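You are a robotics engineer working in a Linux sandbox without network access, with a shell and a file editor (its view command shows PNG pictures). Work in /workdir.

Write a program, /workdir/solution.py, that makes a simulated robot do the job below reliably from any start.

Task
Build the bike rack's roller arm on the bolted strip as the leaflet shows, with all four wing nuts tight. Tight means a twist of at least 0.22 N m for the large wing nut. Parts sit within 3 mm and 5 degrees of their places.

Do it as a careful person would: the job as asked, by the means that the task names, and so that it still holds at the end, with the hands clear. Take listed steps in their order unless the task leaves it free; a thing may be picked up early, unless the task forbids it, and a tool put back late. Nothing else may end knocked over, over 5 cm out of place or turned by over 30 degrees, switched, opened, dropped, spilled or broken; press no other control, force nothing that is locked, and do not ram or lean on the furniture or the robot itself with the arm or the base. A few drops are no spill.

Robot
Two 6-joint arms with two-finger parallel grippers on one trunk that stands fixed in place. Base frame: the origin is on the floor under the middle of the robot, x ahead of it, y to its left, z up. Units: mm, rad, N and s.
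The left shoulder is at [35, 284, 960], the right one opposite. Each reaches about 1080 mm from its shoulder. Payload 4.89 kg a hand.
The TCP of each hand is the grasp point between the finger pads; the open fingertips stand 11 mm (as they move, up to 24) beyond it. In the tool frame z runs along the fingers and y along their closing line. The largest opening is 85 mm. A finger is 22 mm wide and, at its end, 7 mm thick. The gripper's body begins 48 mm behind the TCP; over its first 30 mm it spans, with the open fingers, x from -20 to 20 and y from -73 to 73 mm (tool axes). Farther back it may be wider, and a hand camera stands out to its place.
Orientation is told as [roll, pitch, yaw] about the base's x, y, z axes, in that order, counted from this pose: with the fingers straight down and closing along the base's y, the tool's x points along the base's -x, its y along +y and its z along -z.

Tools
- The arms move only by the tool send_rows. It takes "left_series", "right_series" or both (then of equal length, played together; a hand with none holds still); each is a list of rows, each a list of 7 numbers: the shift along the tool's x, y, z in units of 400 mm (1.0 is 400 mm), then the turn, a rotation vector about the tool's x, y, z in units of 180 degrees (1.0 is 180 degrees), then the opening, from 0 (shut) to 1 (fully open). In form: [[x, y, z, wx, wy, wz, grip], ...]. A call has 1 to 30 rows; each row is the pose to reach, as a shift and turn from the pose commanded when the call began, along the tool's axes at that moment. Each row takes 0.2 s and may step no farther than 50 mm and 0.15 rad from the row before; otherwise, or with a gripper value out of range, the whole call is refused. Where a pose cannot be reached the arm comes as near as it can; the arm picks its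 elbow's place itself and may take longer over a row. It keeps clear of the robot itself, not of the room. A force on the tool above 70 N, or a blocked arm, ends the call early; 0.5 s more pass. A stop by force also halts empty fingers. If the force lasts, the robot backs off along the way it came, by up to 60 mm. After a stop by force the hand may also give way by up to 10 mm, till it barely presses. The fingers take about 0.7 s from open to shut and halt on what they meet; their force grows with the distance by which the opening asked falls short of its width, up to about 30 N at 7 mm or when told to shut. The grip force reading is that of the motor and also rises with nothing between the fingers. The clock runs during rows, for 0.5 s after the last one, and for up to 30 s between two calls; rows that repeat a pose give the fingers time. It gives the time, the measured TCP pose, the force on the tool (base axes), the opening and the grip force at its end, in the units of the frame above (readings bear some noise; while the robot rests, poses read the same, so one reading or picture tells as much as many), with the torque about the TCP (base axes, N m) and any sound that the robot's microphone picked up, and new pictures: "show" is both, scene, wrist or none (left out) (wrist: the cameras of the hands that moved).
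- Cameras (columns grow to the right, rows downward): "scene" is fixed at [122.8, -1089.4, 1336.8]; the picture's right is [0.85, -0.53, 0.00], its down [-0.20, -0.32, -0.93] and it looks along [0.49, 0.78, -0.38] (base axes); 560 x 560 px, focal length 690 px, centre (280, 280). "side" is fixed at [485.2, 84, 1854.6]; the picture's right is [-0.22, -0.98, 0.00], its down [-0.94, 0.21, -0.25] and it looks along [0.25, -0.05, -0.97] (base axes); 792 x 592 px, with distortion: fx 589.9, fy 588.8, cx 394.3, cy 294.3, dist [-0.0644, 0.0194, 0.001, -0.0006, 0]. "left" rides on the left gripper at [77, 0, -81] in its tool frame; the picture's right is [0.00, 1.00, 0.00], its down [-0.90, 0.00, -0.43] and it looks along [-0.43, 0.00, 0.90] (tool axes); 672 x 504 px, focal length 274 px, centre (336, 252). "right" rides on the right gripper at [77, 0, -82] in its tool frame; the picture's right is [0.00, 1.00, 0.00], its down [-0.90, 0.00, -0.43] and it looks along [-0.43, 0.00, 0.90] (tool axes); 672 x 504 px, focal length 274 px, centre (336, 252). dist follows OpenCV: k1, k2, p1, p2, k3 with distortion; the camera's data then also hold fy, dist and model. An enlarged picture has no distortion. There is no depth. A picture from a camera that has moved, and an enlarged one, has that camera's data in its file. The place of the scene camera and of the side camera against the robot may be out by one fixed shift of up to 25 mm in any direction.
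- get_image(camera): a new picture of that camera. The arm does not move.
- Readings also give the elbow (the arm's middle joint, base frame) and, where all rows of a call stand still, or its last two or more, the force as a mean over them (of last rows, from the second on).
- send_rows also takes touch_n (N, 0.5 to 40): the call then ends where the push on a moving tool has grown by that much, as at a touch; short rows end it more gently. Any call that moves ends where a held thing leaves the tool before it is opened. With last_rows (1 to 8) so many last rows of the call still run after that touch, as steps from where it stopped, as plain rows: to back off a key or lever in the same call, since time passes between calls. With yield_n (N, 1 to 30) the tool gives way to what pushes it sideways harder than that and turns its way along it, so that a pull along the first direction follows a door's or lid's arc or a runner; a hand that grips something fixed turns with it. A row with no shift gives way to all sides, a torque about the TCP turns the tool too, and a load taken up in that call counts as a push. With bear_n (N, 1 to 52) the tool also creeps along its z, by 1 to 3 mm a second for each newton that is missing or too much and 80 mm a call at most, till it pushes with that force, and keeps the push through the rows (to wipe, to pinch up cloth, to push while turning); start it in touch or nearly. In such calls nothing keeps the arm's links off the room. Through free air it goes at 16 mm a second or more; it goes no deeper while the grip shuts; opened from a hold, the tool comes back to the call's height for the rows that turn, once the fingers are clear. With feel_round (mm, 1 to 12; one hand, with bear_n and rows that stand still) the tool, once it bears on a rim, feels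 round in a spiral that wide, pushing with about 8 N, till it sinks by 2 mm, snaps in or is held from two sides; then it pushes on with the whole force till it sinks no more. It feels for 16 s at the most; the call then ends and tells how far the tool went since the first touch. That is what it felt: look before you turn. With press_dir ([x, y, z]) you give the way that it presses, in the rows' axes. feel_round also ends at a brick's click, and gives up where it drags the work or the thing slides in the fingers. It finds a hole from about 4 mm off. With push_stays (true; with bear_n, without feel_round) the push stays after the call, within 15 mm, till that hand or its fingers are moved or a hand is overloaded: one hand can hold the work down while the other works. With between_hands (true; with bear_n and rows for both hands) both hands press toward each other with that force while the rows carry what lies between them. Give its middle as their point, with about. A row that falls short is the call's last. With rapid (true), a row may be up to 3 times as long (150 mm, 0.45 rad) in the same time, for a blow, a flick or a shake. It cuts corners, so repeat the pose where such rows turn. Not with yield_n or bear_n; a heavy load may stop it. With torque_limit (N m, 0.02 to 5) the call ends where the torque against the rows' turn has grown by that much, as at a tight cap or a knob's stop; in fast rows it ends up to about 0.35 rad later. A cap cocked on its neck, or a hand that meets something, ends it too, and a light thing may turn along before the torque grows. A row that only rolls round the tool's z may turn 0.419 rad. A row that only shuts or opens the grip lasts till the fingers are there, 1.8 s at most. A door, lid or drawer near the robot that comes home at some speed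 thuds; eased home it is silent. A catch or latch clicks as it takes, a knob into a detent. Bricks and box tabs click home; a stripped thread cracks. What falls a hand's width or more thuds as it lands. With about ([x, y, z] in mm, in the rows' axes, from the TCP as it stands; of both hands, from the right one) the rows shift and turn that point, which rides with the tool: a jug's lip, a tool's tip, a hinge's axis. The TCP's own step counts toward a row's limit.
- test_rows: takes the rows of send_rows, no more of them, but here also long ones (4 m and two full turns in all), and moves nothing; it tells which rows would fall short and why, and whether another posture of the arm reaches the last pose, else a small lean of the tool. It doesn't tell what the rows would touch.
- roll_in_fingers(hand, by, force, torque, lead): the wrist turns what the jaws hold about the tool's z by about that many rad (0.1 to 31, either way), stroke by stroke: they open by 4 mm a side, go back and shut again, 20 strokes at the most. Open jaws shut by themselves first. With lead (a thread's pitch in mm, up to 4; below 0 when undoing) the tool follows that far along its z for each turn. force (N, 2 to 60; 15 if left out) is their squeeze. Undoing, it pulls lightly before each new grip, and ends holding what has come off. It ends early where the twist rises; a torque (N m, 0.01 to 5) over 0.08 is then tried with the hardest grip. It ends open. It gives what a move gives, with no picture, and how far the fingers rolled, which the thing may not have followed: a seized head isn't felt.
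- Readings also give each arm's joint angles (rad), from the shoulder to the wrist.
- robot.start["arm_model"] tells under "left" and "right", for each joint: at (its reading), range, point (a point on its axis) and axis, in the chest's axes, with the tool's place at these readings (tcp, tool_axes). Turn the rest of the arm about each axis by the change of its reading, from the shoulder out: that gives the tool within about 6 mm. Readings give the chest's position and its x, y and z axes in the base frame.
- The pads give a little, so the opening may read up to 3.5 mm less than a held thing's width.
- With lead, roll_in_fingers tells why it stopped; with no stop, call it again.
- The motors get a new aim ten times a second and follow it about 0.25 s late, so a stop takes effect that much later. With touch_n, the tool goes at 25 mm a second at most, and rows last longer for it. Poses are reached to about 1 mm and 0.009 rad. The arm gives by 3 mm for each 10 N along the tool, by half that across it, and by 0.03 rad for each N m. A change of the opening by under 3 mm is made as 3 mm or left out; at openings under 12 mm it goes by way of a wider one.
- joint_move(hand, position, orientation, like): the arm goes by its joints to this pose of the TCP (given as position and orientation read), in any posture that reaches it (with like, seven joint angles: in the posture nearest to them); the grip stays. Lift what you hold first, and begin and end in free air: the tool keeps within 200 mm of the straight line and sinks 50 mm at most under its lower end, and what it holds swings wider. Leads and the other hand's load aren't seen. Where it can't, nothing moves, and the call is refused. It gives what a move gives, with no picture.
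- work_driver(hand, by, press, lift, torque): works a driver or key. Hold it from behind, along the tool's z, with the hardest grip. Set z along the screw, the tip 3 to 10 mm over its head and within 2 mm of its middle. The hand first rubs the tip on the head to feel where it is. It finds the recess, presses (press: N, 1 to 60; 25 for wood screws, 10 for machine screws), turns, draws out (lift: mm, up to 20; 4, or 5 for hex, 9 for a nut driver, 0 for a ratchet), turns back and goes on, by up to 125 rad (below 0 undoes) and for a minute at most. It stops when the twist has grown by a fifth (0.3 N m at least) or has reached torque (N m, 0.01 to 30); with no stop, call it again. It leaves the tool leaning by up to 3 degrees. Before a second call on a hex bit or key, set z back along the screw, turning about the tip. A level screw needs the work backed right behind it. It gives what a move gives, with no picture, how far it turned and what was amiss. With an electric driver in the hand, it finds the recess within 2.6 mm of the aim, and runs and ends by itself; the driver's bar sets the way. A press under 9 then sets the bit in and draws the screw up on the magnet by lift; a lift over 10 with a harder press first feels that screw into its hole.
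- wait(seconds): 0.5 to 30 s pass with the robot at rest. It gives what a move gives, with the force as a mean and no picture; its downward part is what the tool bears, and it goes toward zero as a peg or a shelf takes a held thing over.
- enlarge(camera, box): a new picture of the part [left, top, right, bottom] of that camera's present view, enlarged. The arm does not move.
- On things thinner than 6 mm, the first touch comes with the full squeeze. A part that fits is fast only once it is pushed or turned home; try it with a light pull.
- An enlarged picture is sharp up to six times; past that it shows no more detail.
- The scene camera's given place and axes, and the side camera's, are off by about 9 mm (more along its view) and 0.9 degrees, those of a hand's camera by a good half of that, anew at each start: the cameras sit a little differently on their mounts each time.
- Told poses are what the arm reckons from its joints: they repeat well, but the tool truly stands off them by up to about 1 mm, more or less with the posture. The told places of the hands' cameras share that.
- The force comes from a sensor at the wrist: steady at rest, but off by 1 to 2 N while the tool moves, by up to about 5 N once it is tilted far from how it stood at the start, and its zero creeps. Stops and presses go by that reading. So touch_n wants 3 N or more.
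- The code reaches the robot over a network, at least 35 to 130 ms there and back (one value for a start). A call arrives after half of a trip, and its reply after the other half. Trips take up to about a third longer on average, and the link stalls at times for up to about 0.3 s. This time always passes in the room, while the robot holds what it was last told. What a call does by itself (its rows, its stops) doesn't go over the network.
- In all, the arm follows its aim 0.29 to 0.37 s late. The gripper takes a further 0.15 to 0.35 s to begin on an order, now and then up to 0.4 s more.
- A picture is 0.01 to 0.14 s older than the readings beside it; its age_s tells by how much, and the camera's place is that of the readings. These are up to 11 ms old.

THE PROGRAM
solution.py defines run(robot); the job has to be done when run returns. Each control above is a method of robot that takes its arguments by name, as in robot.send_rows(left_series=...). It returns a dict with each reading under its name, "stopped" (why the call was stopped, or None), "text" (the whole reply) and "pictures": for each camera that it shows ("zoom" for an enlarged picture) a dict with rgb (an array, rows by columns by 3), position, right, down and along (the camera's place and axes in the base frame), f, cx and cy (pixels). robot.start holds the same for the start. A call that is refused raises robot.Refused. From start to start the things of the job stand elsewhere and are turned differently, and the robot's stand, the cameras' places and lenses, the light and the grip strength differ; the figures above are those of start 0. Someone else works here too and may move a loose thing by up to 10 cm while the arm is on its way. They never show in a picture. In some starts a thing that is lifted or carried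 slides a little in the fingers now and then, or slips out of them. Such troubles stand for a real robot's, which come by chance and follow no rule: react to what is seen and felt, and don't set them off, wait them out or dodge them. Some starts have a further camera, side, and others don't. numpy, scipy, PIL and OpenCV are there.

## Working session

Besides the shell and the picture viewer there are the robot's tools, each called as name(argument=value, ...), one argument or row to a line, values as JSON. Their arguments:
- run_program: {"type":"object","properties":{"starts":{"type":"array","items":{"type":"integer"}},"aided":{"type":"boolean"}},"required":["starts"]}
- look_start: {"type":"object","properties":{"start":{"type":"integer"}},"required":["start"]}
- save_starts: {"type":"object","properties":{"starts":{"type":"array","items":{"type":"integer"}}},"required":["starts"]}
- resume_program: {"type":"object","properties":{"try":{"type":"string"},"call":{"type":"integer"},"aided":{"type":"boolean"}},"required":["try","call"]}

Start 0 reads:
clock: 0.0
left_position: [631.7, 179.2, 1057.5]
left_orientation: [-0.002, -0.002, 0.0]
left_wrist_force: [0.0, 0.0, 0.0]
left_moment: [0.0, 0.0, 0.0]
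left_grip_width: 85.1
left_gripper_force: 0.1
left_joint angles: [0.182, 0.284, 0.0, 1.463, 1.749, 1.571, 0.182]
left_elbow: [176.2, 392.0, 1367.9]
right_position: [496.7, -258.3, 1103.7]
right_orientation: [0.0, 0.002, 0.002]
right_wrist_force: [0.0, 0.0, 0.0]
right_moment: [0.0, 0.0, 0.0]
right_grip_width: 85.1
right_gripper_force: 0.0
right_joint angles: [0.063, -0.103, 0.0, 1.768, 1.663, 1.571, 0.061]
right_elbow: [16.0, -416.2, 1382.9]
chest position: [0.0, -0.0, 960.1]
chest axes: [[1.0, 0.0, 0.0], [0.0, 1.0, 0.0], [0.0, 0.0, 1.0]]
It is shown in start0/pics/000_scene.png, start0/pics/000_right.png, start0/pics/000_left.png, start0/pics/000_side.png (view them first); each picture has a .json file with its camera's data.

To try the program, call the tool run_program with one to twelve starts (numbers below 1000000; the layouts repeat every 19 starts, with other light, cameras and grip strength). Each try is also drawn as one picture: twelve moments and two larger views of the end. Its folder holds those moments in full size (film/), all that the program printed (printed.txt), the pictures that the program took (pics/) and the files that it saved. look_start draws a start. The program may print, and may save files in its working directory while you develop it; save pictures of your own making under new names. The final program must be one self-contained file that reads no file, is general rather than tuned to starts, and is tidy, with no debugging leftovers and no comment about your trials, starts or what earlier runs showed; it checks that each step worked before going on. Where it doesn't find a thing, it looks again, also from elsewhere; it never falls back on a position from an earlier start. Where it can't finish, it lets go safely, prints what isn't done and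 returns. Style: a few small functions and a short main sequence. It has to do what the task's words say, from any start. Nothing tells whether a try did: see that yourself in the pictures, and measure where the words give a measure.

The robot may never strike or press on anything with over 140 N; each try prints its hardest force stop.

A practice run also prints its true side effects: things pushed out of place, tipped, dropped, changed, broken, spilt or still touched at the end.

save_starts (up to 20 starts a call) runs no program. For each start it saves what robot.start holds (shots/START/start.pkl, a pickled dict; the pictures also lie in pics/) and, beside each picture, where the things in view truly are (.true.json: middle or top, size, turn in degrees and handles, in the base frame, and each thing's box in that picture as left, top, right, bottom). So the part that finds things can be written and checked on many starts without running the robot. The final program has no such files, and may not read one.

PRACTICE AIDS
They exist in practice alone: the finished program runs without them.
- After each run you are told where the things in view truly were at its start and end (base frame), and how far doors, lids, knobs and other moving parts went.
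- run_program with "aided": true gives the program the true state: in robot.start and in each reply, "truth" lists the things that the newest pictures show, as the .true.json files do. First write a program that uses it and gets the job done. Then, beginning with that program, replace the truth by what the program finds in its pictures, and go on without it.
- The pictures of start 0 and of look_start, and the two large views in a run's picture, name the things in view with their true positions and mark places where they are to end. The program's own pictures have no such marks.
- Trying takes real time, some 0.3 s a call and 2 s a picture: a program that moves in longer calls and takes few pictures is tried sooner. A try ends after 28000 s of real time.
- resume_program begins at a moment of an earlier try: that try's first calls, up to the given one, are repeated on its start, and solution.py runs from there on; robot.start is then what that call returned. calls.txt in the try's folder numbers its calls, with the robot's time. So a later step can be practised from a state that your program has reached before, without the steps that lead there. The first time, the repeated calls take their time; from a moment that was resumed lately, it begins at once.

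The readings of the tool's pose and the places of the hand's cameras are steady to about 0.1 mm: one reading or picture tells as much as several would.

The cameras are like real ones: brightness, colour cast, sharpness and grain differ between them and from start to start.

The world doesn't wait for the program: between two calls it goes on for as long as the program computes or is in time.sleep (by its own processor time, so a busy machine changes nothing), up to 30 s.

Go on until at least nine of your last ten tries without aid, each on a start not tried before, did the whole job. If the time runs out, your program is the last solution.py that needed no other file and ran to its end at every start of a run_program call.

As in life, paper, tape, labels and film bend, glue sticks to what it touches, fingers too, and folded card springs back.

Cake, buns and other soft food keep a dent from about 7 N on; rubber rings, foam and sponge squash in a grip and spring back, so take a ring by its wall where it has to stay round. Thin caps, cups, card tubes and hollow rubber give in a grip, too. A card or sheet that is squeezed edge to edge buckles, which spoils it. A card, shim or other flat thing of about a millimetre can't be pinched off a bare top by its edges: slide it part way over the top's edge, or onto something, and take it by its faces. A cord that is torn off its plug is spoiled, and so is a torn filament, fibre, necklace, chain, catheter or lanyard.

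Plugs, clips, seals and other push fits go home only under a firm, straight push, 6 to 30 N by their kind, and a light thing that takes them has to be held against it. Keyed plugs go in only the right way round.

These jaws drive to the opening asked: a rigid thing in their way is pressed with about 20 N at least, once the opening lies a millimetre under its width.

```bash
cd /workdir; ls -laR . | head -60; cat start0/pics/*.json; nproc; free -g; python3 -V
```

```text
.:
total 16
drwxr-xr-x  4 agent agent 4096 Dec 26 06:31 .
drwxr-xr-x 22 root  root  4096 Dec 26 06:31 ..
drwxr-xr-x  2 agent agent 4096 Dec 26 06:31 pics
drwxr-xr-x  3 agent agent 4096 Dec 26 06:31 start0

./pics:
total 8
drwxr-xr-x 2 agent agent 4096 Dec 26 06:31 .
drwxr-xr-x 4 agent agent 4096 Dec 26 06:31 ..

./start0:
total 12
drwxr-xr-x 3 agent agent 4096 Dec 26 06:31 .
drwxr-xr-x 4 agent agent 4096 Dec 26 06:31 ..
drwxr-xr-x 2 agent agent 4096 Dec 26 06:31 pics

./start0/pics:
total 2192
drwxr-xr-x 2 agent agent   4096 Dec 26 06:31 .
drwxr-xr-x 3 agent agent   4096 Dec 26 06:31 ..
-rw-r--r-- 1 agent agent    194 Jan  1  1970 000_left.json
-rw-r--r-- 1 agent agent 465648 Jan  1  1970 000_left.png
-rw-r--r-- 1 agent agent    194 Jan  1  1970 000_right.json
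-rw-r--r-- 1 agent agent 502151 Jan  1  1970 000_right.png
-rw-r--r-- 1 agent agent    195 Jan  1  1970 000_scene.json
-rw-r--r-- 1 agent agent 540459 Jan  1  1970 000_scene.png
-rw-r--r-- 1 agent agent    273 Jan  1  1970 000_side.json
-rw-r--r-- 1 agent agent 706995 Jan  1  1970 000_side.png
{"position": [553.0, 178.7, 1138.7], "right": [-0.0013, 1.0, -0.0004], "down": [0.9024, 0.0014, 0.4309], "along": [0.4309, 0.0002, -0.9024], "f": 273.7, "cx": 336.0, "cy": 252.0, "age_s": 0.048}{"position": [418.9, -258.0, 1185.2], "right": [-0.0017, 1.0, 0.0007], "down": [0.9043, 0.0013, 0.4268], "along": [0.4268, 0.0014, -0.9043], "f": 273.7, "cx": 336.0, "cy": 252.0, "age_s": 0.029}{"position": [122.8, -1089.4, 1336.8], "right": [0.8477, -0.5305, 0.0], "down": [-0.2016, -0.3221, -0.925], "along": [0.4907, 0.7841, -0.38], "f": 690.3, "cx": 280.0, "cy": 280.0, "age_s": 0.032}{"position": [485.2, 84.0, 1854.6], "right": [-0.216, -0.9764, 0.0], "down": [-0.9444, 0.2089, -0.2539], "along": [0.2479, -0.0548, -0.9672], "f": 589.9, "cx": 394.3, "cy": 294.3, "fy": 588.8, "dist": [-0.0644, 0.0194, 0.001, -0.0006, 0], "model": "radial", "age_s": 0.053}2
               total        used        free      shared  buff/cache   available
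Mem:               3           0           3           0           0           3
Swap:              0           0           0
Python 3.13.15
```

View /workdir/start0/pics/000_scene.png

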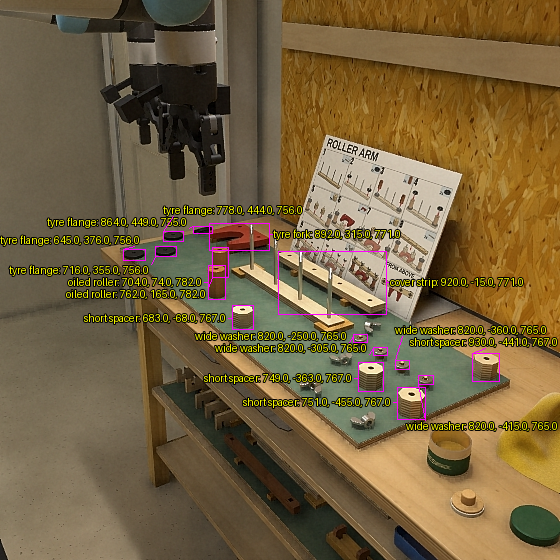

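View /workdir/start0/pics/000_right.png

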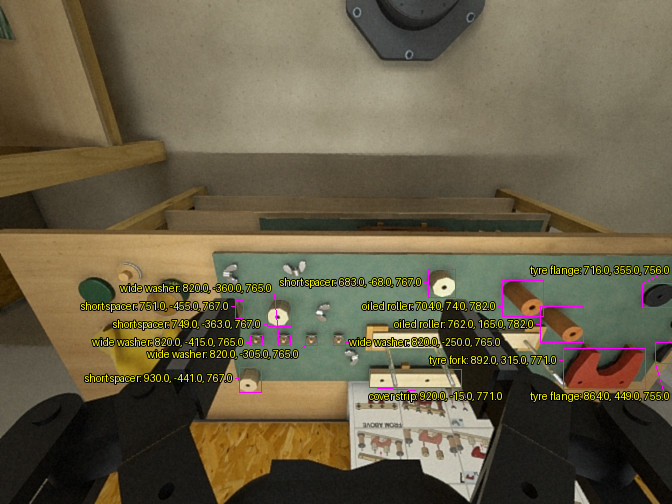

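View /workdir/start0/pics/000_left.png

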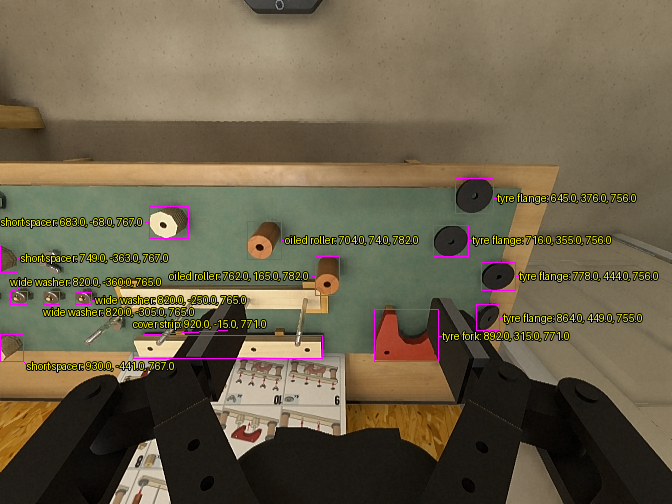

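View /workdir/start0/pics/000_side.png

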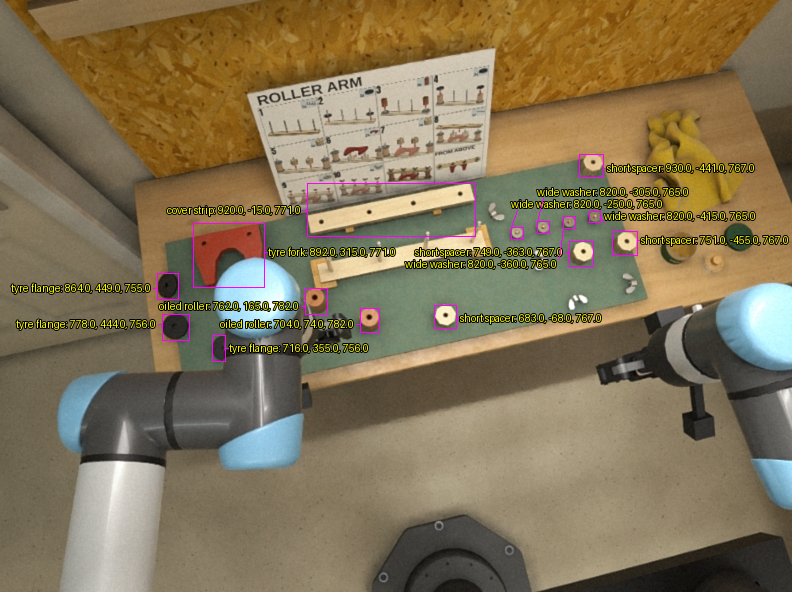

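save_starts(
  starts=[0,1,2,3,4,5,6,7,8,9,10,11,12,13,14,15,16,17,18],
)

```text
shots/0: start.pkl, pics/000_scene.true.json, pics/000_right.true.json, pics/000_left.true.json, pics/000_side.true.json
shots/1: start.pkl, pics/000_scene.true.json, pics/000_right.true.json, pics/000_left.true.json, pics/000_side.true.json
shots/2: start.pkl, pics/000_scene.true.json, pics/000_right.true.json, pics/000_left.true.json, pics/000_side.true.json
shots/3: start.pkl, pics/000_scene.true.json, pics/000_right.true.json, pics/000_left.true.json, pics/000_side.true.json
shots/4: start.pkl, pics/000_scene.true.json, pics/000_right.true.json, pics/000_left.true.json, pics/000_side.true.json
shots/5: start.pkl, pics/000_scene.true.json, pics/000_right.true.json, pics/000_left.true.json, pics/000_side.true.json
shots/6: start.pkl, pics/000_scene.true.json, pics/000_right.true.json, pics/000_left.true.json, pics/000_side.true.json
shots/7: start.pkl, pics/000_scene.true.json, pics/000_right.true.json, pics/000_left.true.json, pics/000_side.true.json
shots/8: start.pkl, pics/000_scene.true.json, pics/000_right.true.json, pics/000_left.true.json, pics/000_side.true.json
shots/9: start.pkl, pics/000_scene.true.json, pics/000_right.true.json, pics/000_left.true.json, pics/000_side.true.json
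shots/10: start.pkl, pics/000_scene.true.json, pics/000_right.true.json, pics/000_left.true.json, pics/000_side.true.json
shots/11: start.pkl, pics/000_scene.true.json, pics/000_right.true.json, pics/000_left.true.json, pics/000_side.true.json
shots/12: start.pkl, pics/000_scene.true.json, pics/000_right.true.json, pics/000_left.true.json, pics/000_side.true.json
shots/13: start.pkl, pics/000_scene.true.json, pics/000_right.true.json, pics/000_left.true.json, pics/000_side.true.json
shots/14: start.pkl, pics/000_scene.true.json, pics/000_right.true.json, pics/000_left.true.json, pics/000_side.true.json
shots/15: start.pkl, pics/000_scene.true.json, pics/000_right.true.json, pics/000_left.true.json, pics/000_side.true.json
shots/16: start.pkl, pics/000_scene.true.json, pics/000_right.true.json, pics/000_left.true.json, pics/000_side.true.json
shots/17: start.pkl, pics/000_scene.true.json, pics/000_right.true.json, pics/000_left.true.json, pics/000_side.true.json
shots/18: start.pkl, pics/000_scene.true.json, pics/000_right.true.json, pics/000_left.true.json, pics/000_side.true.json
```

```bash
cd /workdir; ls -R shots/0; for f in shots/0/pics/*.true.json; do echo $f; cat $f; echo; done; python3 -c "
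import pickle
s=pickle.load(open('shots/0/start.pkl','rb'))
for k,v in s.items():
    if k=='pictures':
        for c,p in v.items(): print(c,{a:(b.shape if hasattr(b,'shape') else b) for a,b in p.items()})
    else: print(k,':',v)
"
```

```text
shots/0:
pics
start.pkl

shots/0/pics:
000_left.json
000_left.png
000_left.true.json
000_right.json
000_right.png
000_right.true.json
000_scene.json
000_scene.png
000_scene.true.json
000_side.json
000_side.png
000_side.true.json
shots/0/pics/000_left.true.json
{"time_s": 0.0, "things": [{"name": "tyre flange", "centre": [864.0, 449.0, 755.0], "size": [50.0, 50.0, 8.0], "yaw": -12.0, "tilt": 27, "foot_top_z": [737.0, 772.0], "box": [476, 304, 499, 330]}, {"name": "tyre flange", "centre": [645.0, 376.0, 756.0], "size": [50.0, 50.0, 8.0], "yaw": 98.0, "tilt": 0, "foot_top_z": [752.0, 760.0], "box": [455, 178, 493, 213]}, {"name": "oiled roller", "centre": [704.0, 74.0, 782.0], "size": [35.0, 33.0, 60.0], "yaw": -45.0, "tilt": 0, "foot_top_z": [752.0, 812.0], "box": [247, 221, 281, 259]}, {"name": "tyre flange", "centre": [778.0, 444.0, 756.0], "size": [50.0, 50.0, 8.0], "yaw": 74.0, "tilt": 0, "foot_top_z": [752.0, 760.0], "box": [481, 262, 515, 290]}, {"name": "tyre flange", "centre": [716.0, 355.0, 756.0], "size": [50.0, 50.0, 8.0], "yaw": 101.0, "tilt": 0, "foot_top_z": [752.0, 760.0], "box": [433, 225, 468, 256]}, {"name": "oiled roller", "centre": [762.0, 165.0, 782.0], "size": [35.0, 33.0, 60.0], "yaw": -85.0, "tilt": 0, "foot_top_z": [752.0, 812.0], "box": [315, 256, 339, 295]}, {"name": "short spacer", "centre": [683.0, -68.0, 767.0], "size": [37.0, 37.0, 31.0], "yaw": -25.0, "tilt": 0, "foot_top_z": [752.0, 783.0], "box": [149, 206, 188, 238]}, {"name": "short spacer", "centre": [749.0, -363.0, 767.0], "size": [37.0, 37.0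, 31.0], "yaw": 145.0, "tilt": 0, "foot_top_z": [752.0, 783.0], "box": [0, 245, 17, 272]}, {"name": "short spacer", "centre": [930.0, -441.0, 767.0], "size": [37.0, 37.0, 31.0], "yaw": 2.0, "tilt": 0, "foot_top_z": [752.0, 783.0], "box": [0, 334, 23, 361]}, {"name": "short spacer", "centre": [751.0, -455.0, 767.0], "size": [37.0, 37.0, 31.0], "yaw": -22.0, "tilt": 0, "foot_top_z": [752.0, 783.0]}, {"name": "tyre fork", "centre": [892.0, 315.0, 771.0], "size": [132.0, 104.0, 15.0], "yaw": -90.0, "tilt": 0, "foot_top_z": [764.0, 779.0], "box": [374, 309, 438, 361]}, {"name": "cover strip", "centre": [920.0, -15.0, 771.0], "size": [333.0, 38.0, 15.0], "yaw": -90.0, "tilt": 0, "foot_top_z": [764.0, 779.0], "box": [133, 335, 322, 358]}, {"name": "wide washer", "centre": [820.0, -250.0, 765.0], "size": [24.0, 23.0, 3.0], "yaw": -90.0, "tilt": 0, "foot_top_z": [764.0, 767.0], "box": [75, 292, 91, 304]}, {"name": "wide washer", "centre": [820.0, -305.0, 765.0], "size": [24.0, 23.0, 3.0], "yaw": -90.0, "tilt": 0, "foot_top_z": [764.0, 767.0], "box": [43, 291, 59, 304]}, {"name": "wide washer", "centre": [820.0, -360.0, 765.0], "size": [24.0, 23.0, 3.0], "yaw": -90.0, "tilt": 0, "foot_top_z": [764.0, 767.0], "box": [10, 291, 27, 304]}, {"name": "wide washer", "centre": [820.0, -415.0, 765.0], "size": [24.0, 23.0, 3.0], "yaw": -90.0, "tilt": 0, "foot_top_z": [764.0, 767.0]}]}
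shots/0/pics/000_right.true.json
{"time_s": 0.0, "things": [{"name": "tyre flange", "centre": [864.0, 449.0, 755.0], "size": [50.0, 50.0, 8.0], "yaw": -12.0, "tilt": 27, "foot_top_z": [737.0, 772.0], "box": [655, 342, 672, 363]}, {"name": "tyre flange", "centre": [645.0, 376.0, 756.0], "size": [50.0, 50.0, 8.0], "yaw": 98.0, "tilt": 0, "foot_top_z": [752.0, 760.0]}, {"name": "oiled roller", "centre": [704.0, 74.0, 782.0], "size": [35.0, 33.0, 60.0], "yaw": -45.0, "tilt": 0, "foot_top_z": [752.0, 812.0], "box": [502, 280, 543, 316]}, {"name": "tyre flange", "centre": [778.0, 444.0, 756.0], "size": [50.0, 50.0, 8.0], "yaw": 74.0, "tilt": 0, "foot_top_z": [752.0, 760.0]}, {"name": "tyre flange", "centre": [716.0, 355.0, 756.0], "size": [50.0, 50.0, 8.0], "yaw": 101.0, "tilt": 0, "foot_top_z": [752.0, 760.0], "box": [642, 283, 672, 307]}, {"name": "oiled roller", "centre": [762.0, 165.0, 782.0], "size": [35.0, 33.0, 60.0], "yaw": -85.0, "tilt": 0, "foot_top_z": [752.0, 812.0], "box": [540, 306, 583, 342]}, {"name": "short spacer", "centre": [683.0, -68.0, 767.0], "size": [37.0, 37.0, 31.0], "yaw": -25.0, "tilt": 0, "foot_top_z": [752.0, 783.0], "box": [428, 269, 455, 297]}, {"name": "short spacer", "centre": [749.0, -363.0, 767.0], "size": [37.0, 37.0, 31.0], "yaw": 145.0, "tilt": 0, "foot_top_z": [752.0, 783.0], "box": [267, 299, 291, 326]}, {"name": "short spacer", "centre": [930.0, -441.0, 767.0], "size": [37.0, 37.0, 31.0], "yaw": 2.0, "tilt": 0, "foot_top_z": [752.0, 783.0], "box": [239, 367, 261, 392]}, {"name": "short spacer", "centre": [751.0, -455.0, 767.0], "size": [37.0, 37.0, 31.0], "yaw": -22.0, "tilt": 0, "foot_top_z": [752.0, 783.0], "box": [235, 300, 243, 318]}, {"name": "tyre fork", "centre": [892.0, 315.0, 771.0], "size": [132.0, 104.0, 15.0], "yaw": -90.0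, "tilt": 0, "foot_top_z": [764.0, 779.0], "box": [563, 348, 645, 389]}, {"name": "cover strip", "centre": [920.0, -15.0, 771.0], "size": [333.0, 38.0, 15.0], "yaw": -90.0, "tilt": 0, "foot_top_z": [764.0, 779.0], "box": [369, 369, 461, 387]}, {"name": "wide washer", "centre": [820.0, -250.0, 765.0], "size": [24.0, 23.0, 3.0], "yaw": -90.0, "tilt": 0, "foot_top_z": [764.0, 767.0], "box": [333, 335, 345, 345]}, {"name": "wide washer", "centre": [820.0, -305.0, 765.0], "size": [24.0, 23.0, 3.0], "yaw": -90.0, "tilt": 0, "foot_top_z": [764.0, 767.0], "box": [305, 335, 317, 345]}, {"name": "wide washer", "centre": [820.0, -360.0, 765.0], "size": [24.0, 23.0, 3.0], "yaw": -90.0, "tilt": 0, "foot_top_z": [764.0, 767.0], "box": [278, 335, 290, 345]}, {"name": "wide washer", "centre": [820.0, -415.0, 765.0], "size": [24.0, 23.0, 3.0], "yaw": -90.0, "tilt": 0, "foot_top_z": [764.0, 767.0], "box": [250, 335, 262, 345]}]}
shots/0/pics/000_scene.true.json
{"time_s": 0.0, "things": [{"name": "tyre flange", "centre": [864.0, 449.0, 755.0], "size": [50.0, 50.0, 8.0], "yaw": -12.0, "tilt": 27, "foot_top_z": [737.0, 772.0], "box": [193, 226, 212, 233]}, {"name": "tyre flange", "centre": [645.0, 376.0, 756.0], "size": [50.0, 50.0, 8.0], "yaw": 98.0, "tilt": 0, "foot_top_z": [752.0, 760.0], "box": [123, 249, 145, 260]}, {"name": "oiled roller", "centre": [704.0, 74.0, 782.0], "size": [35.0, 33.0, 60.0], "yaw": -45.0, "tilt": 0, "foot_top_z": [752.0, 812.0], "box": [208, 265, 225, 299]}, {"name": "tyre flange", "centre": [778.0, 444.0, 756.0], "size": [50.0, 50.0, 8.0], "yaw": 74.0, "tilt": 0, "foot_top_z": [752.0, 760.0], "box": [163, 231, 183, 241]}, {"name": "tyre flange", "centre": [716.0, 355.0, 756.0], "size": [50.0, 50.0, 8.0], "yaw": 101.0, "tilt": 0, "foot_top_z": [752.0, 760.0], "box":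 [155, 246, 176, 256]}, {"name": "oiled roller", "centre": [762.0, 165.0, 782.0], "size": [35.0, 33.0, 60.0], "yaw": -85.0, "tilt": 0, "foot_top_z": [752.0, 812.0], "box": [212, 247, 228, 277]}, {"name": "short spacer", "centre": [683.0, -68.0, 767.0], "size": [37.0, 37.0, 31.0], "yaw": -25.0, "tilt": 0, "foot_top_z": [752.0, 783.0], "box": [232, 305, 253, 329]}, {"name": "short spacer", "centre": [749.0, -363.0, 767.0], "size": [37.0, 37.0, 31.0], "yaw": 145.0, "tilt": 0, "foot_top_z": [752.0, 783.0], "box": [358, 362, 383, 391]}, {"name": "short spacer", "centre": [930.0, -441.0, 767.0], "size": [37.0, 37.0, 31.0], "yaw": 2.0, "tilt": 0, "foot_top_z": [752.0, 783.0], "box": [472, 353, 499, 381]}, {"name": "short spacer", "centre": [751.0, -455.0, 767.0], "size": [37.0, 37.0, 31.0], "yaw": -22.0, "tilt": 0, "foot_top_z": [752.0, 783.0], "box": [397, 387, 425, 419]}, {"name": "tyre fork", "centre": [892.0, 315.0, 771.0], "size": [132.0, 104.0, 15.0], "yaw": -90.0, "tilt": 0, "foot_top_z": [764.0, 779.0], "box": [209, 223, 269, 250]}, {"name": "cover strip", "centre": [920.0, -15.0, 771.0], "size": [333.0, 38.0, 15.0], "yaw": -90.0, "tilt": 0, "foot_top_z": [764.0, 779.0], "box": [278, 251, 386, 314]}, {"name": "wide washer", "centre": [820.0, -250.0, 765.0], "size": [24.0, 23.0, 3.0], "yaw": -90.0, "tilt": 0, "foot_top_z": [764.0, 767.0], "box": [353, 334, 367, 342]}, {"name": "wide washer", "centre": [820.0, -305.0, 765.0], "size": [24.0, 23.0, 3.0], "yaw": -90.0, "tilt": 0, "foot_top_z": [764.0, 767.0], "box": [373, 347, 387, 355]}, {"name": "wide washer", "centre": [820.0, -360.0, 765.0], "size": [24.0, 23.0, 3.0], "yaw": -90.0, "tilt": 0, "foot_top_z": [764.0, 767.0], "box": [395, 360, 409, 369]}, {"name": "wide washer", "centre": [820.0, -415.0, 765.0], "size": [24.0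, 23.0, 3.0], "yaw": -90.0, "tilt": 0, "foot_top_z": [764.0, 767.0], "box": [418, 375, 433, 384]}]}
shots/0/pics/000_side.true.json
{"time_s": 0.0, "things": [{"name": "tyre flange", "centre": [864.0, 449.0, 755.0], "size": [50.0, 50.0, 8.0], "yaw": -12.0, "tilt": 27, "foot_top_z": [737.0, 772.0], "box": [157, 273, 178, 299]}, {"name": "tyre flange", "centre": [645.0, 376.0, 756.0], "size": [50.0, 50.0, 8.0], "yaw": 98.0, "tilt": 0, "foot_top_z": [752.0, 760.0]}, {"name": "oiled roller", "centre": [704.0, 74.0, 782.0], "size": [35.0, 33.0, 60.0], "yaw": -45.0, "tilt": 0, "foot_top_z": [752.0, 812.0], "box": [360, 308, 379, 332]}, {"name": "tyre flange", "centre": [778.0, 444.0, 756.0], "size": [50.0, 50.0, 8.0], "yaw": 74.0, "tilt": 0, "foot_top_z": [752.0, 760.0], "box": [162, 314, 189, 340]}, {"name": "tyre flange", "centre": [716.0, 355.0, 756.0], "size": [50.0, 50.0, 8.0], "yaw": 101.0, "tilt": 0, "foot_top_z": [752.0, 760.0], "box": [212, 335, 225, 361]}, {"name": "oiled roller", "centre": [762.0, 165.0, 782.0], "size": [35.0, 33.0, 60.0], "yaw": -85.0, "tilt": 0, "foot_top_z": [752.0, 812.0], "box": [305, 288, 327, 314]}, {"name": "short spacer", "centre": [683.0, -68.0, 767.0], "size": [37.0, 37.0, 31.0], "yaw": -25.0, "tilt": 0, "foot_top_z": [752.0, 783.0], "box": [434, 305, 456, 328]}, {"name": "short spacer", "centre": [749.0, -363.0, 767.0], "size": [37.0, 37.0, 31.0], "yaw": 145.0, "tilt": 0, "foot_top_z": [752.0, 783.0], "box": [569, 241, 593, 266]}, {"name": "short spacer", "centre": [930.0, -441.0, 767.0], "size": [37.0, 37.0, 31.0], "yaw": 2.0, "tilt": 0, "foot_top_z": [752.0, 783.0], "box": [579, 154, 603, 177]}, {"name": "short spacer", "centre": [751.0, -455.0, 767.0], "size": [37.0, 37.0, 31.0], "yaw": -22.0, "tilt": 0, "foot_top_z": [752.0, 783.0],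 "box": [612, 231, 637, 255]}, {"name": "tyre fork", "centre": [892.0, 315.0, 771.0], "size": [132.0, 104.0, 15.0], "yaw": -90.0, "tilt": 0, "foot_top_z": [764.0, 779.0], "box": [193, 223, 264, 287]}, {"name": "cover strip", "centre": [920.0, -15.0, 771.0], "size": [333.0, 38.0, 15.0], "yaw": -90.0, "tilt": 0, "foot_top_z": [764.0, 779.0], "box": [307, 183, 475, 236]}, {"name": "wide washer", "centre": [820.0, -250.0, 765.0], "size": [24.0, 23.0, 3.0], "yaw": -90.0, "tilt": 0, "foot_top_z": [764.0, 767.0], "box": [511, 227, 523, 239]}, {"name": "wide washer", "centre": [820.0, -305.0, 765.0], "size": [24.0, 23.0, 3.0], "yaw": -90.0, "tilt": 0, "foot_top_z": [764.0, 767.0], "box": [537, 221, 549, 233]}, {"name": "wide washer", "centre": [820.0, -360.0, 765.0], "size": [24.0, 23.0, 3.0], "yaw": -90.0, "tilt": 0, "foot_top_z": [764.0, 767.0], "box": [563, 216, 575, 228]}, {"name": "wide washer", "centre": [820.0, -415.0, 765.0], "size": [24.0, 23.0, 3.0], "yaw": -90.0, "tilt": 0, "foot_top_z": [764.0, 767.0], "box": [589, 211, 600, 222]}]}
stopped : None
text : clock: 0.0
left_position: [631.7, 179.2, 1057.5]
left_orientation: [-0.002, -0.002, 0.0]
left_wrist_force: [0.0, 0.0, 0.0]
left_moment: [0.0, 0.0, 0.0]
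left_grip_width: 85.1
left_gripper_force: 0.1
left_joint angles: [0.182, 0.284, 0.0, 1.463, 1.749, 1.571, 0.182]
left_elbow: [176.2, 392.0, 1367.9]
right_position: [496.7, -258.3, 1103.7]
right_orientation: [0.0, 0.002, 0.002]
right_wrist_force: [0.0, 0.0, 0.0]
right_moment: [0.0, 0.0, 0.0]
right_grip_width: 85.1
right_gripper_force: 0.0
right_joint angles: [0.063, -0.103, 0.0, 1.768, 1.663, 1.571, 0.061]
right_elbow: [16.0, -416.2, 1382.9]
chest position: [0.0, -0.0, 960.1]
chest axes: [[1.0, 0.0, 0.0], [0.0, 1.0, 0.0], [0.0, 0.0, 1.0]]
clock : 0.0
left_position : [631.7, 179.2, 1057.5]
left_orientation : [-0.002, -0.002, 0.0]
left_wrist_force : [0.0, 0.0, 0.0]
left_moment : [0.0, 0.0, 0.0]
left_grip_width : 85.1
left_gripper_force : 0.1
left_joint angles : [0.182, 0.284, 0.0, 1.463, 1.749, 1.571, 0.182]
left_elbow : [176.2, 392.0, 1367.9]
right_position : [496.7, -258.3, 1103.7]
right_orientation : [0.0, 0.002, 0.002]
right_wrist_force : [0.0, 0.0, 0.0]
right_moment : [0.0, 0.0, 0.0]
right_grip_width : 85.1
right_gripper_force : 0.0
right_joint angles : [0.063, -0.103, 0.0, 1.768, 1.663, 1.571, 0.061]
right_elbow : [16.0, -416.2, 1382.9]
chest position : [0.0, -0.0, 960.1]
chest axes : [[1.0, 0.0, 0.0], [0.0, 1.0, 0.0], [0.0, 0.0, 1.0]]
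scene {'position': (3,), 'right': (3,), 'down': (3,), 'along': (3,), 'f': 690.3, 'cx': 280.0, 'cy': 280.0, 'age_s': 0.032, 'rgb': (560, 560, 3)}
right {'position': (3,), 'right': (3,), 'down': (3,), 'along': (3,), 'f': 273.7, 'cx': 336.0, 'cy': 252.0, 'age_s': 0.029, 'rgb': (504, 672, 3)}
left {'position': (3,), 'right': (3,), 'down': (3,), 'along': (3,), 'f': 273.7, 'cx': 336.0, 'cy': 252.0, 'age_s': 0.048, 'rgb': (504, 672, 3)}
side {'position': (3,), 'right': (3,), 'down': (3,), 'along': (3,), 'f': 589.9, 'cx': 394.3, 'cy': 294.3, 'fy': 588.8, 'dist': (5,), 'model': 'radial', 'age_s': 0.053, 'rgb': (592, 792, 3)}
arm_model : {'left': {'at': [0.18064, 0.28397, 0.0, 1.46259, 1.74865, 1.57027, 0.18134], 'range': [[-2.96706, 2.96706], [-1.65806, 1.95477], [0.0, 0.0], [0.03491, 2.86234], [-1.15192, 4.76475], [-2.96706, 2.96706], [-3.05433, 3.05433]], 'point': [[60.0, 420.0, 0.0], [35.2, 284.2, 0.0], [35.2, 284.2, 0.0], [175.9, 391.7, 408.0], [555.6, 322.3, 339.4], [532.7, 197.4, 339.4], [631.3, 179.3, 239.6]], 'axis': [[0.0, 0.0, -1.0], [0.1797, 0.9837, 0.0], [0.0, 0.0, 0.0], [0.1797, 0.9837, 0.0], [-0.1797, -0.9837, 0.0], [0.9837, -0.1797, 0.002], [-0.0018, 0.0009, 1.0]], 'slides': [False, False, False, False, False, False, False], 'tcp': [631.6, 179.2, 97.6], 'tool_axes': [[-1.0, -0.0005, -0.0018], [-0.0005, 1.0, -0.0009], [0.0018, -0.0009, -1.0]]}, 'right': {'at': [0.06266, -0.1028, 0.0, 1.76784, 1.66278, 1.57062, 0.06144], 'range': [[-2.96706, 2.96706], [-1.65806, 1.95477], [0.0, 0.0], [0.03491, 2.86234], [-1.15192, 4.76475], [-2.96706, 2.96706], [-3.05433, 3.05433]], 'point': [[60.0, -420.0, 0.0], [51.4, -282.3, 0.0], [51.4, -282.3, 0.0], [16.0, -415.7, 422.8], [405.5, -391.3, 385.9], [397.6, -264.6, 385.9], [497.1, -258.3, 285.7]], 'axis': [[0.0, 0.0, 1.0], [-0.0625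, 0.998, 0.0], [0.0, 0.0, 0.0], [-0.0625, 0.998, 0.0], [0.0625, -0.998, 0.0], [-0.998, -0.0625, 0.0023], [-0.0023, 0.0, -1.0]], 'slides': [False, False, False, False, False, False, False], 'tcp': [496.8, -258.3, 143.6], 'tool_axes': [[-1.0, -0.0011, 0.0023], [-0.0011, 1.0, 0.0], [-0.0023, 0.0, -1.0]]}}
```

```bash
cd /workdir; mkdir -p tmp; cat > tmp/mont.py <<'E'
import pickle, numpy as np, cv2, json
from PIL import Image
for cam in ['side','scene']:
    ims=[]
    for i in range(19):
        s=pickle.load(open(f'shots/{i}/start.pkl','rb'))
        if cam=='side': print(i, list(s['pictures']), s['left_position'], s['right_position'], s['chest position'], s['left_orientation'], s['right_orientation'], {c:(p['rgb'].shape[:2],p['f']) for c,p in s['pictures'].items()})
        if cam in s['pictures']:
            im=s['pictures'][cam]['rgb'].copy()
            im=cv2.resize(im,(640,480) if cam=='side' else (480,480),interpolation=cv2.INTER_AREA)
            cv2.putText(im,str(i),(10,30),0,1,(255,0,255),2)
            ims.append(im)
    n=3 if cam=='side' else 4
    per=n*3
    for k in range(0,len(ims),per):
        sub=ims[k:k+per]
        while len(sub)%n: sub.append(np.zeros_like(sub[0]))
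        Image.fromarray(np.vstack([np.hstack(sub[j:j+n]) for j in range(0,len(sub),n)])).save(f'tmp/m_{cam}_{k//per}.png')
E
python3 tmp/mont.py; ls tmp
```

```text
0 ['scene', 'right', 'left', 'side'] [631.7, 179.2, 1057.5] [496.7, -258.3, 1103.7] [0.0, -0.0, 960.1] [-0.002, -0.002, 0.0] [0.0, 0.002, 0.002] {'scene': ((560, 560), 690.3), 'right': ((504, 672), 273.7), 'left': ((504, 672), 273.7), 'side': ((592, 792), 589.9)}
1 ['scene', 'right', 'left', 'side'] [552.3, 91.8, 1012.5] [627.6, -391.6, 1031.5] [-0.2, 0.2, 959.9] [0.0, 0.002, 0.0] [0.0, 0.0, -0.002] {'scene': ((560, 560), 554.7), 'right': ((504, 672), 273.7), 'left': ((504, 672), 273.7), 'side': ((592, 792), 700.9)}
2 ['scene', 'right', 'left', 'side'] [545.9, 128.6, 1091.0] [661.8, -384.4, 999.2] [-0.3, 0.1, 959.9] [0.0, 0.0, 0.002] [0.0, 0.0, 0.0] {'scene': ((560, 560), 767.2), 'right': ((504, 672), 273.7), 'left': ((504, 672), 273.7), 'side': ((592, 792), 637.0)}
3 ['scene', 'right', 'left', 'side'] [618.8, 191.5, 1043.5] [517.8, -342.7, 1025.9] [-0.1, 0.1, 960.0] [0.0, -0.002, 0.0] [-0.002, 0.002, 0.0] {'scene': ((560, 560), 678.9), 'right': ((504, 672), 273.7), 'left': ((504, 672), 273.7), 'side': ((592, 792), 696.3)}
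4 ['scene', 'right', 'left', 'side'] [525.6, 193.5, 1078.6] [519.2, -209.7, 1045.3] [-0.0, -0.0, 960.0] [0.0, 0.002, 0.0] [-0.002, 0.002, 0.0] {'scene': ((560, 560), 650.2), 'right': ((504, 672), 273.7), 'left': ((504, 672), 273.7), 'side': ((592, 792), 689.3)}
5 ['scene', 'right', 'left', 'side'] [578.1, 211.0, 999.6] [532.7, -310.3, 1075.3] [0.1, -0.1, 960.1] [0.0, 0.0, 0.0] [0.0, 0.0, 0.0] {'scene': ((560, 560), 546.2), 'right': ((504, 672), 273.7), 'left': ((504, 672), 273.7), 'side': ((592, 792), 557.6)}
6 ['scene', 'right', 'left', 'side'] [632.8, 226.6, 1027.1] [518.8, -212.4, 1065.0] [0.0, 0.1, 960.0] [0.0, 0.0, 0.0] [0.0, 0.0, 0.0] {'scene': ((560, 560), 507.1), 'right': ((504, 672), 273.7), 'left': ((504, 672), 273.7), 'side': ((592, 792), 479.8)}
7 ['scene', 'right', 'left', 'side'] [533.4, 172.7, 1083.3] [591.4, -305.2, 1073.6] [-0.1, 0.2, 960.0] [-0.002, 0.002, 0.0] [0.0, -0.002, 0.002] {'scene': ((560, 560), 573.0), 'right': ((504, 672), 273.7), 'left': ((504, 672), 273.7), 'side': ((592, 792), 640.1)}
8 ['scene', 'right', 'left', 'side'] [541.1, 251.3, 1010.3] [538.0, -158.0, 1009.9] [0.2, -0.0, 959.7] [0.0, 0.0, 0.0] [0.0, 0.0, 0.0] {'scene': ((560, 560), 498.2), 'right': ((504, 672), 273.7), 'left': ((504, 672), 273.7), 'side': ((592, 792), 639.7)}
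9 ['scene', 'right', 'left', 'side'] [547.2, 117.8, 1073.6] [649.2, -386.7, 1022.3] [-0.0, -0.1, 960.0] [0.0, 0.0, -0.002] [0.0, 0.0, 0.0] {'scene': ((560, 560), 697.4), 'right': ((504, 672), 273.7), 'left': ((504, 672), 273.7), 'side': ((592, 792), 524.6)}
10 ['scene', 'right', 'left', 'side'] [583.9, 252.6, 1053.0] [617.6, -288.6, 1030.9] [0.0, 0.0, 960.0] [0.0, 0.0, 0.0] [0.0, -0.002, 0.0] {'scene': ((560, 560), 489.9), 'right': ((504, 672), 273.7), 'left': ((504, 672), 273.7), 'side': ((592, 792), 586.9)}
11 ['scene', 'right', 'left', 'side'] [552.1, 96.8, 1091.3] [614.5, -348.7, 1075.7] [-0.0, -0.0, 960.1] [0.0, 0.0, 0.002] [0.0, 0.001, 0.0] {'scene': ((560, 560), 596.2), 'right': ((504, 672), 273.7), 'left': ((504, 672), 273.7), 'side': ((592, 792), 475.0)}
12 ['scene', 'right', 'left', 'side'] [539.9, 149.7, 1019.9] [685.7, -381.7, 1029.1] [-0.0, -0.1, 960.1] [0.0, 0.0, 0.0] [-0.003, -0.002, -0.002] {'scene': ((560, 560), 670.0), 'right': ((504, 672), 273.7), 'left': ((504, 672), 273.7), 'side': ((592, 792), 527.8)}
13 ['scene', 'right', 'left', 'side'] [527.8, 187.1, 1044.6] [624.1, -327.2, 1069.3] [-0.1, -0.3, 960.1] [0.0, 0.002, 0.002] [0.0, 0.0, 0.0] {'scene': ((560, 560), 548.5), 'right': ((504, 672), 273.7), 'left': ((504, 672), 273.7), 'side': ((592, 792), 698.3)}
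14 ['scene', 'right', 'left', 'side'] [545.8, 128.6, 1101.4] [481.6, -366.2, 1008.0] [0.3, -0.0, 960.1] [0.0, 0.0, 0.0] [0.0, 0.0, 0.0] {'scene': ((560, 560), 525.9), 'right': ((504, 672), 273.7), 'left': ((504, 672), 273.7), 'side': ((592, 792), 700.0)}
15 ['scene', 'right', 'left', 'side'] [635.1, 226.0, 1035.9] [563.8, -293.0, 1085.0] [0.1, -0.1, 960.0] [0.0, 0.0, 0.0] [0.0, -0.002, 0.0] {'scene': ((560, 560), 676.5), 'right': ((504, 672), 273.7), 'left': ((504, 672), 273.7), 'side': ((592, 792), 581.3)}
16 ['scene', 'right', 'left', 'side'] [522.3, 204.1, 1094.1] [675.3, -360.8, 1018.3] [-0.1, 0.1, 960.0] [0.0, 0.0, 0.0] [0.0, 0.0, 0.0] {'scene': ((560, 560), 517.4), 'right': ((504, 672), 273.7), 'left': ((504, 672), 273.7), 'side': ((592, 792), 655.6)}
17 ['scene', 'right', 'left', 'side'] [550.9, 103.3, 1014.5] [566.0, -400.6, 1084.7] [0.1, 0.0, 960.1] [0.0, 0.0, 0.0] [0.0, 0.0, 0.0] {'scene': ((560, 560), 756.0), 'right': ((504, 672), 273.7), 'left': ((504, 672), 273.7), 'side': ((592, 792), 616.6)}
18 ['scene', 'right', 'left', 'side'] [537.8, 157.8, 1091.2] [598.6, -333.5, 1023.9] [-0.1, -0.1, 959.9] [0.0, 0.0, 0.002] [0.0, 0.0, 0.002] {'scene': ((560, 560), 649.4), 'right': ((504, 672), 273.7), 'left': ((504, 672), 273.7), 'side': ((592, 792), 743.2)}
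m_scene_0.png
m_scene_1.png
m_side_0.png
m_side_1.png
m_side_2.png
mont.py
```

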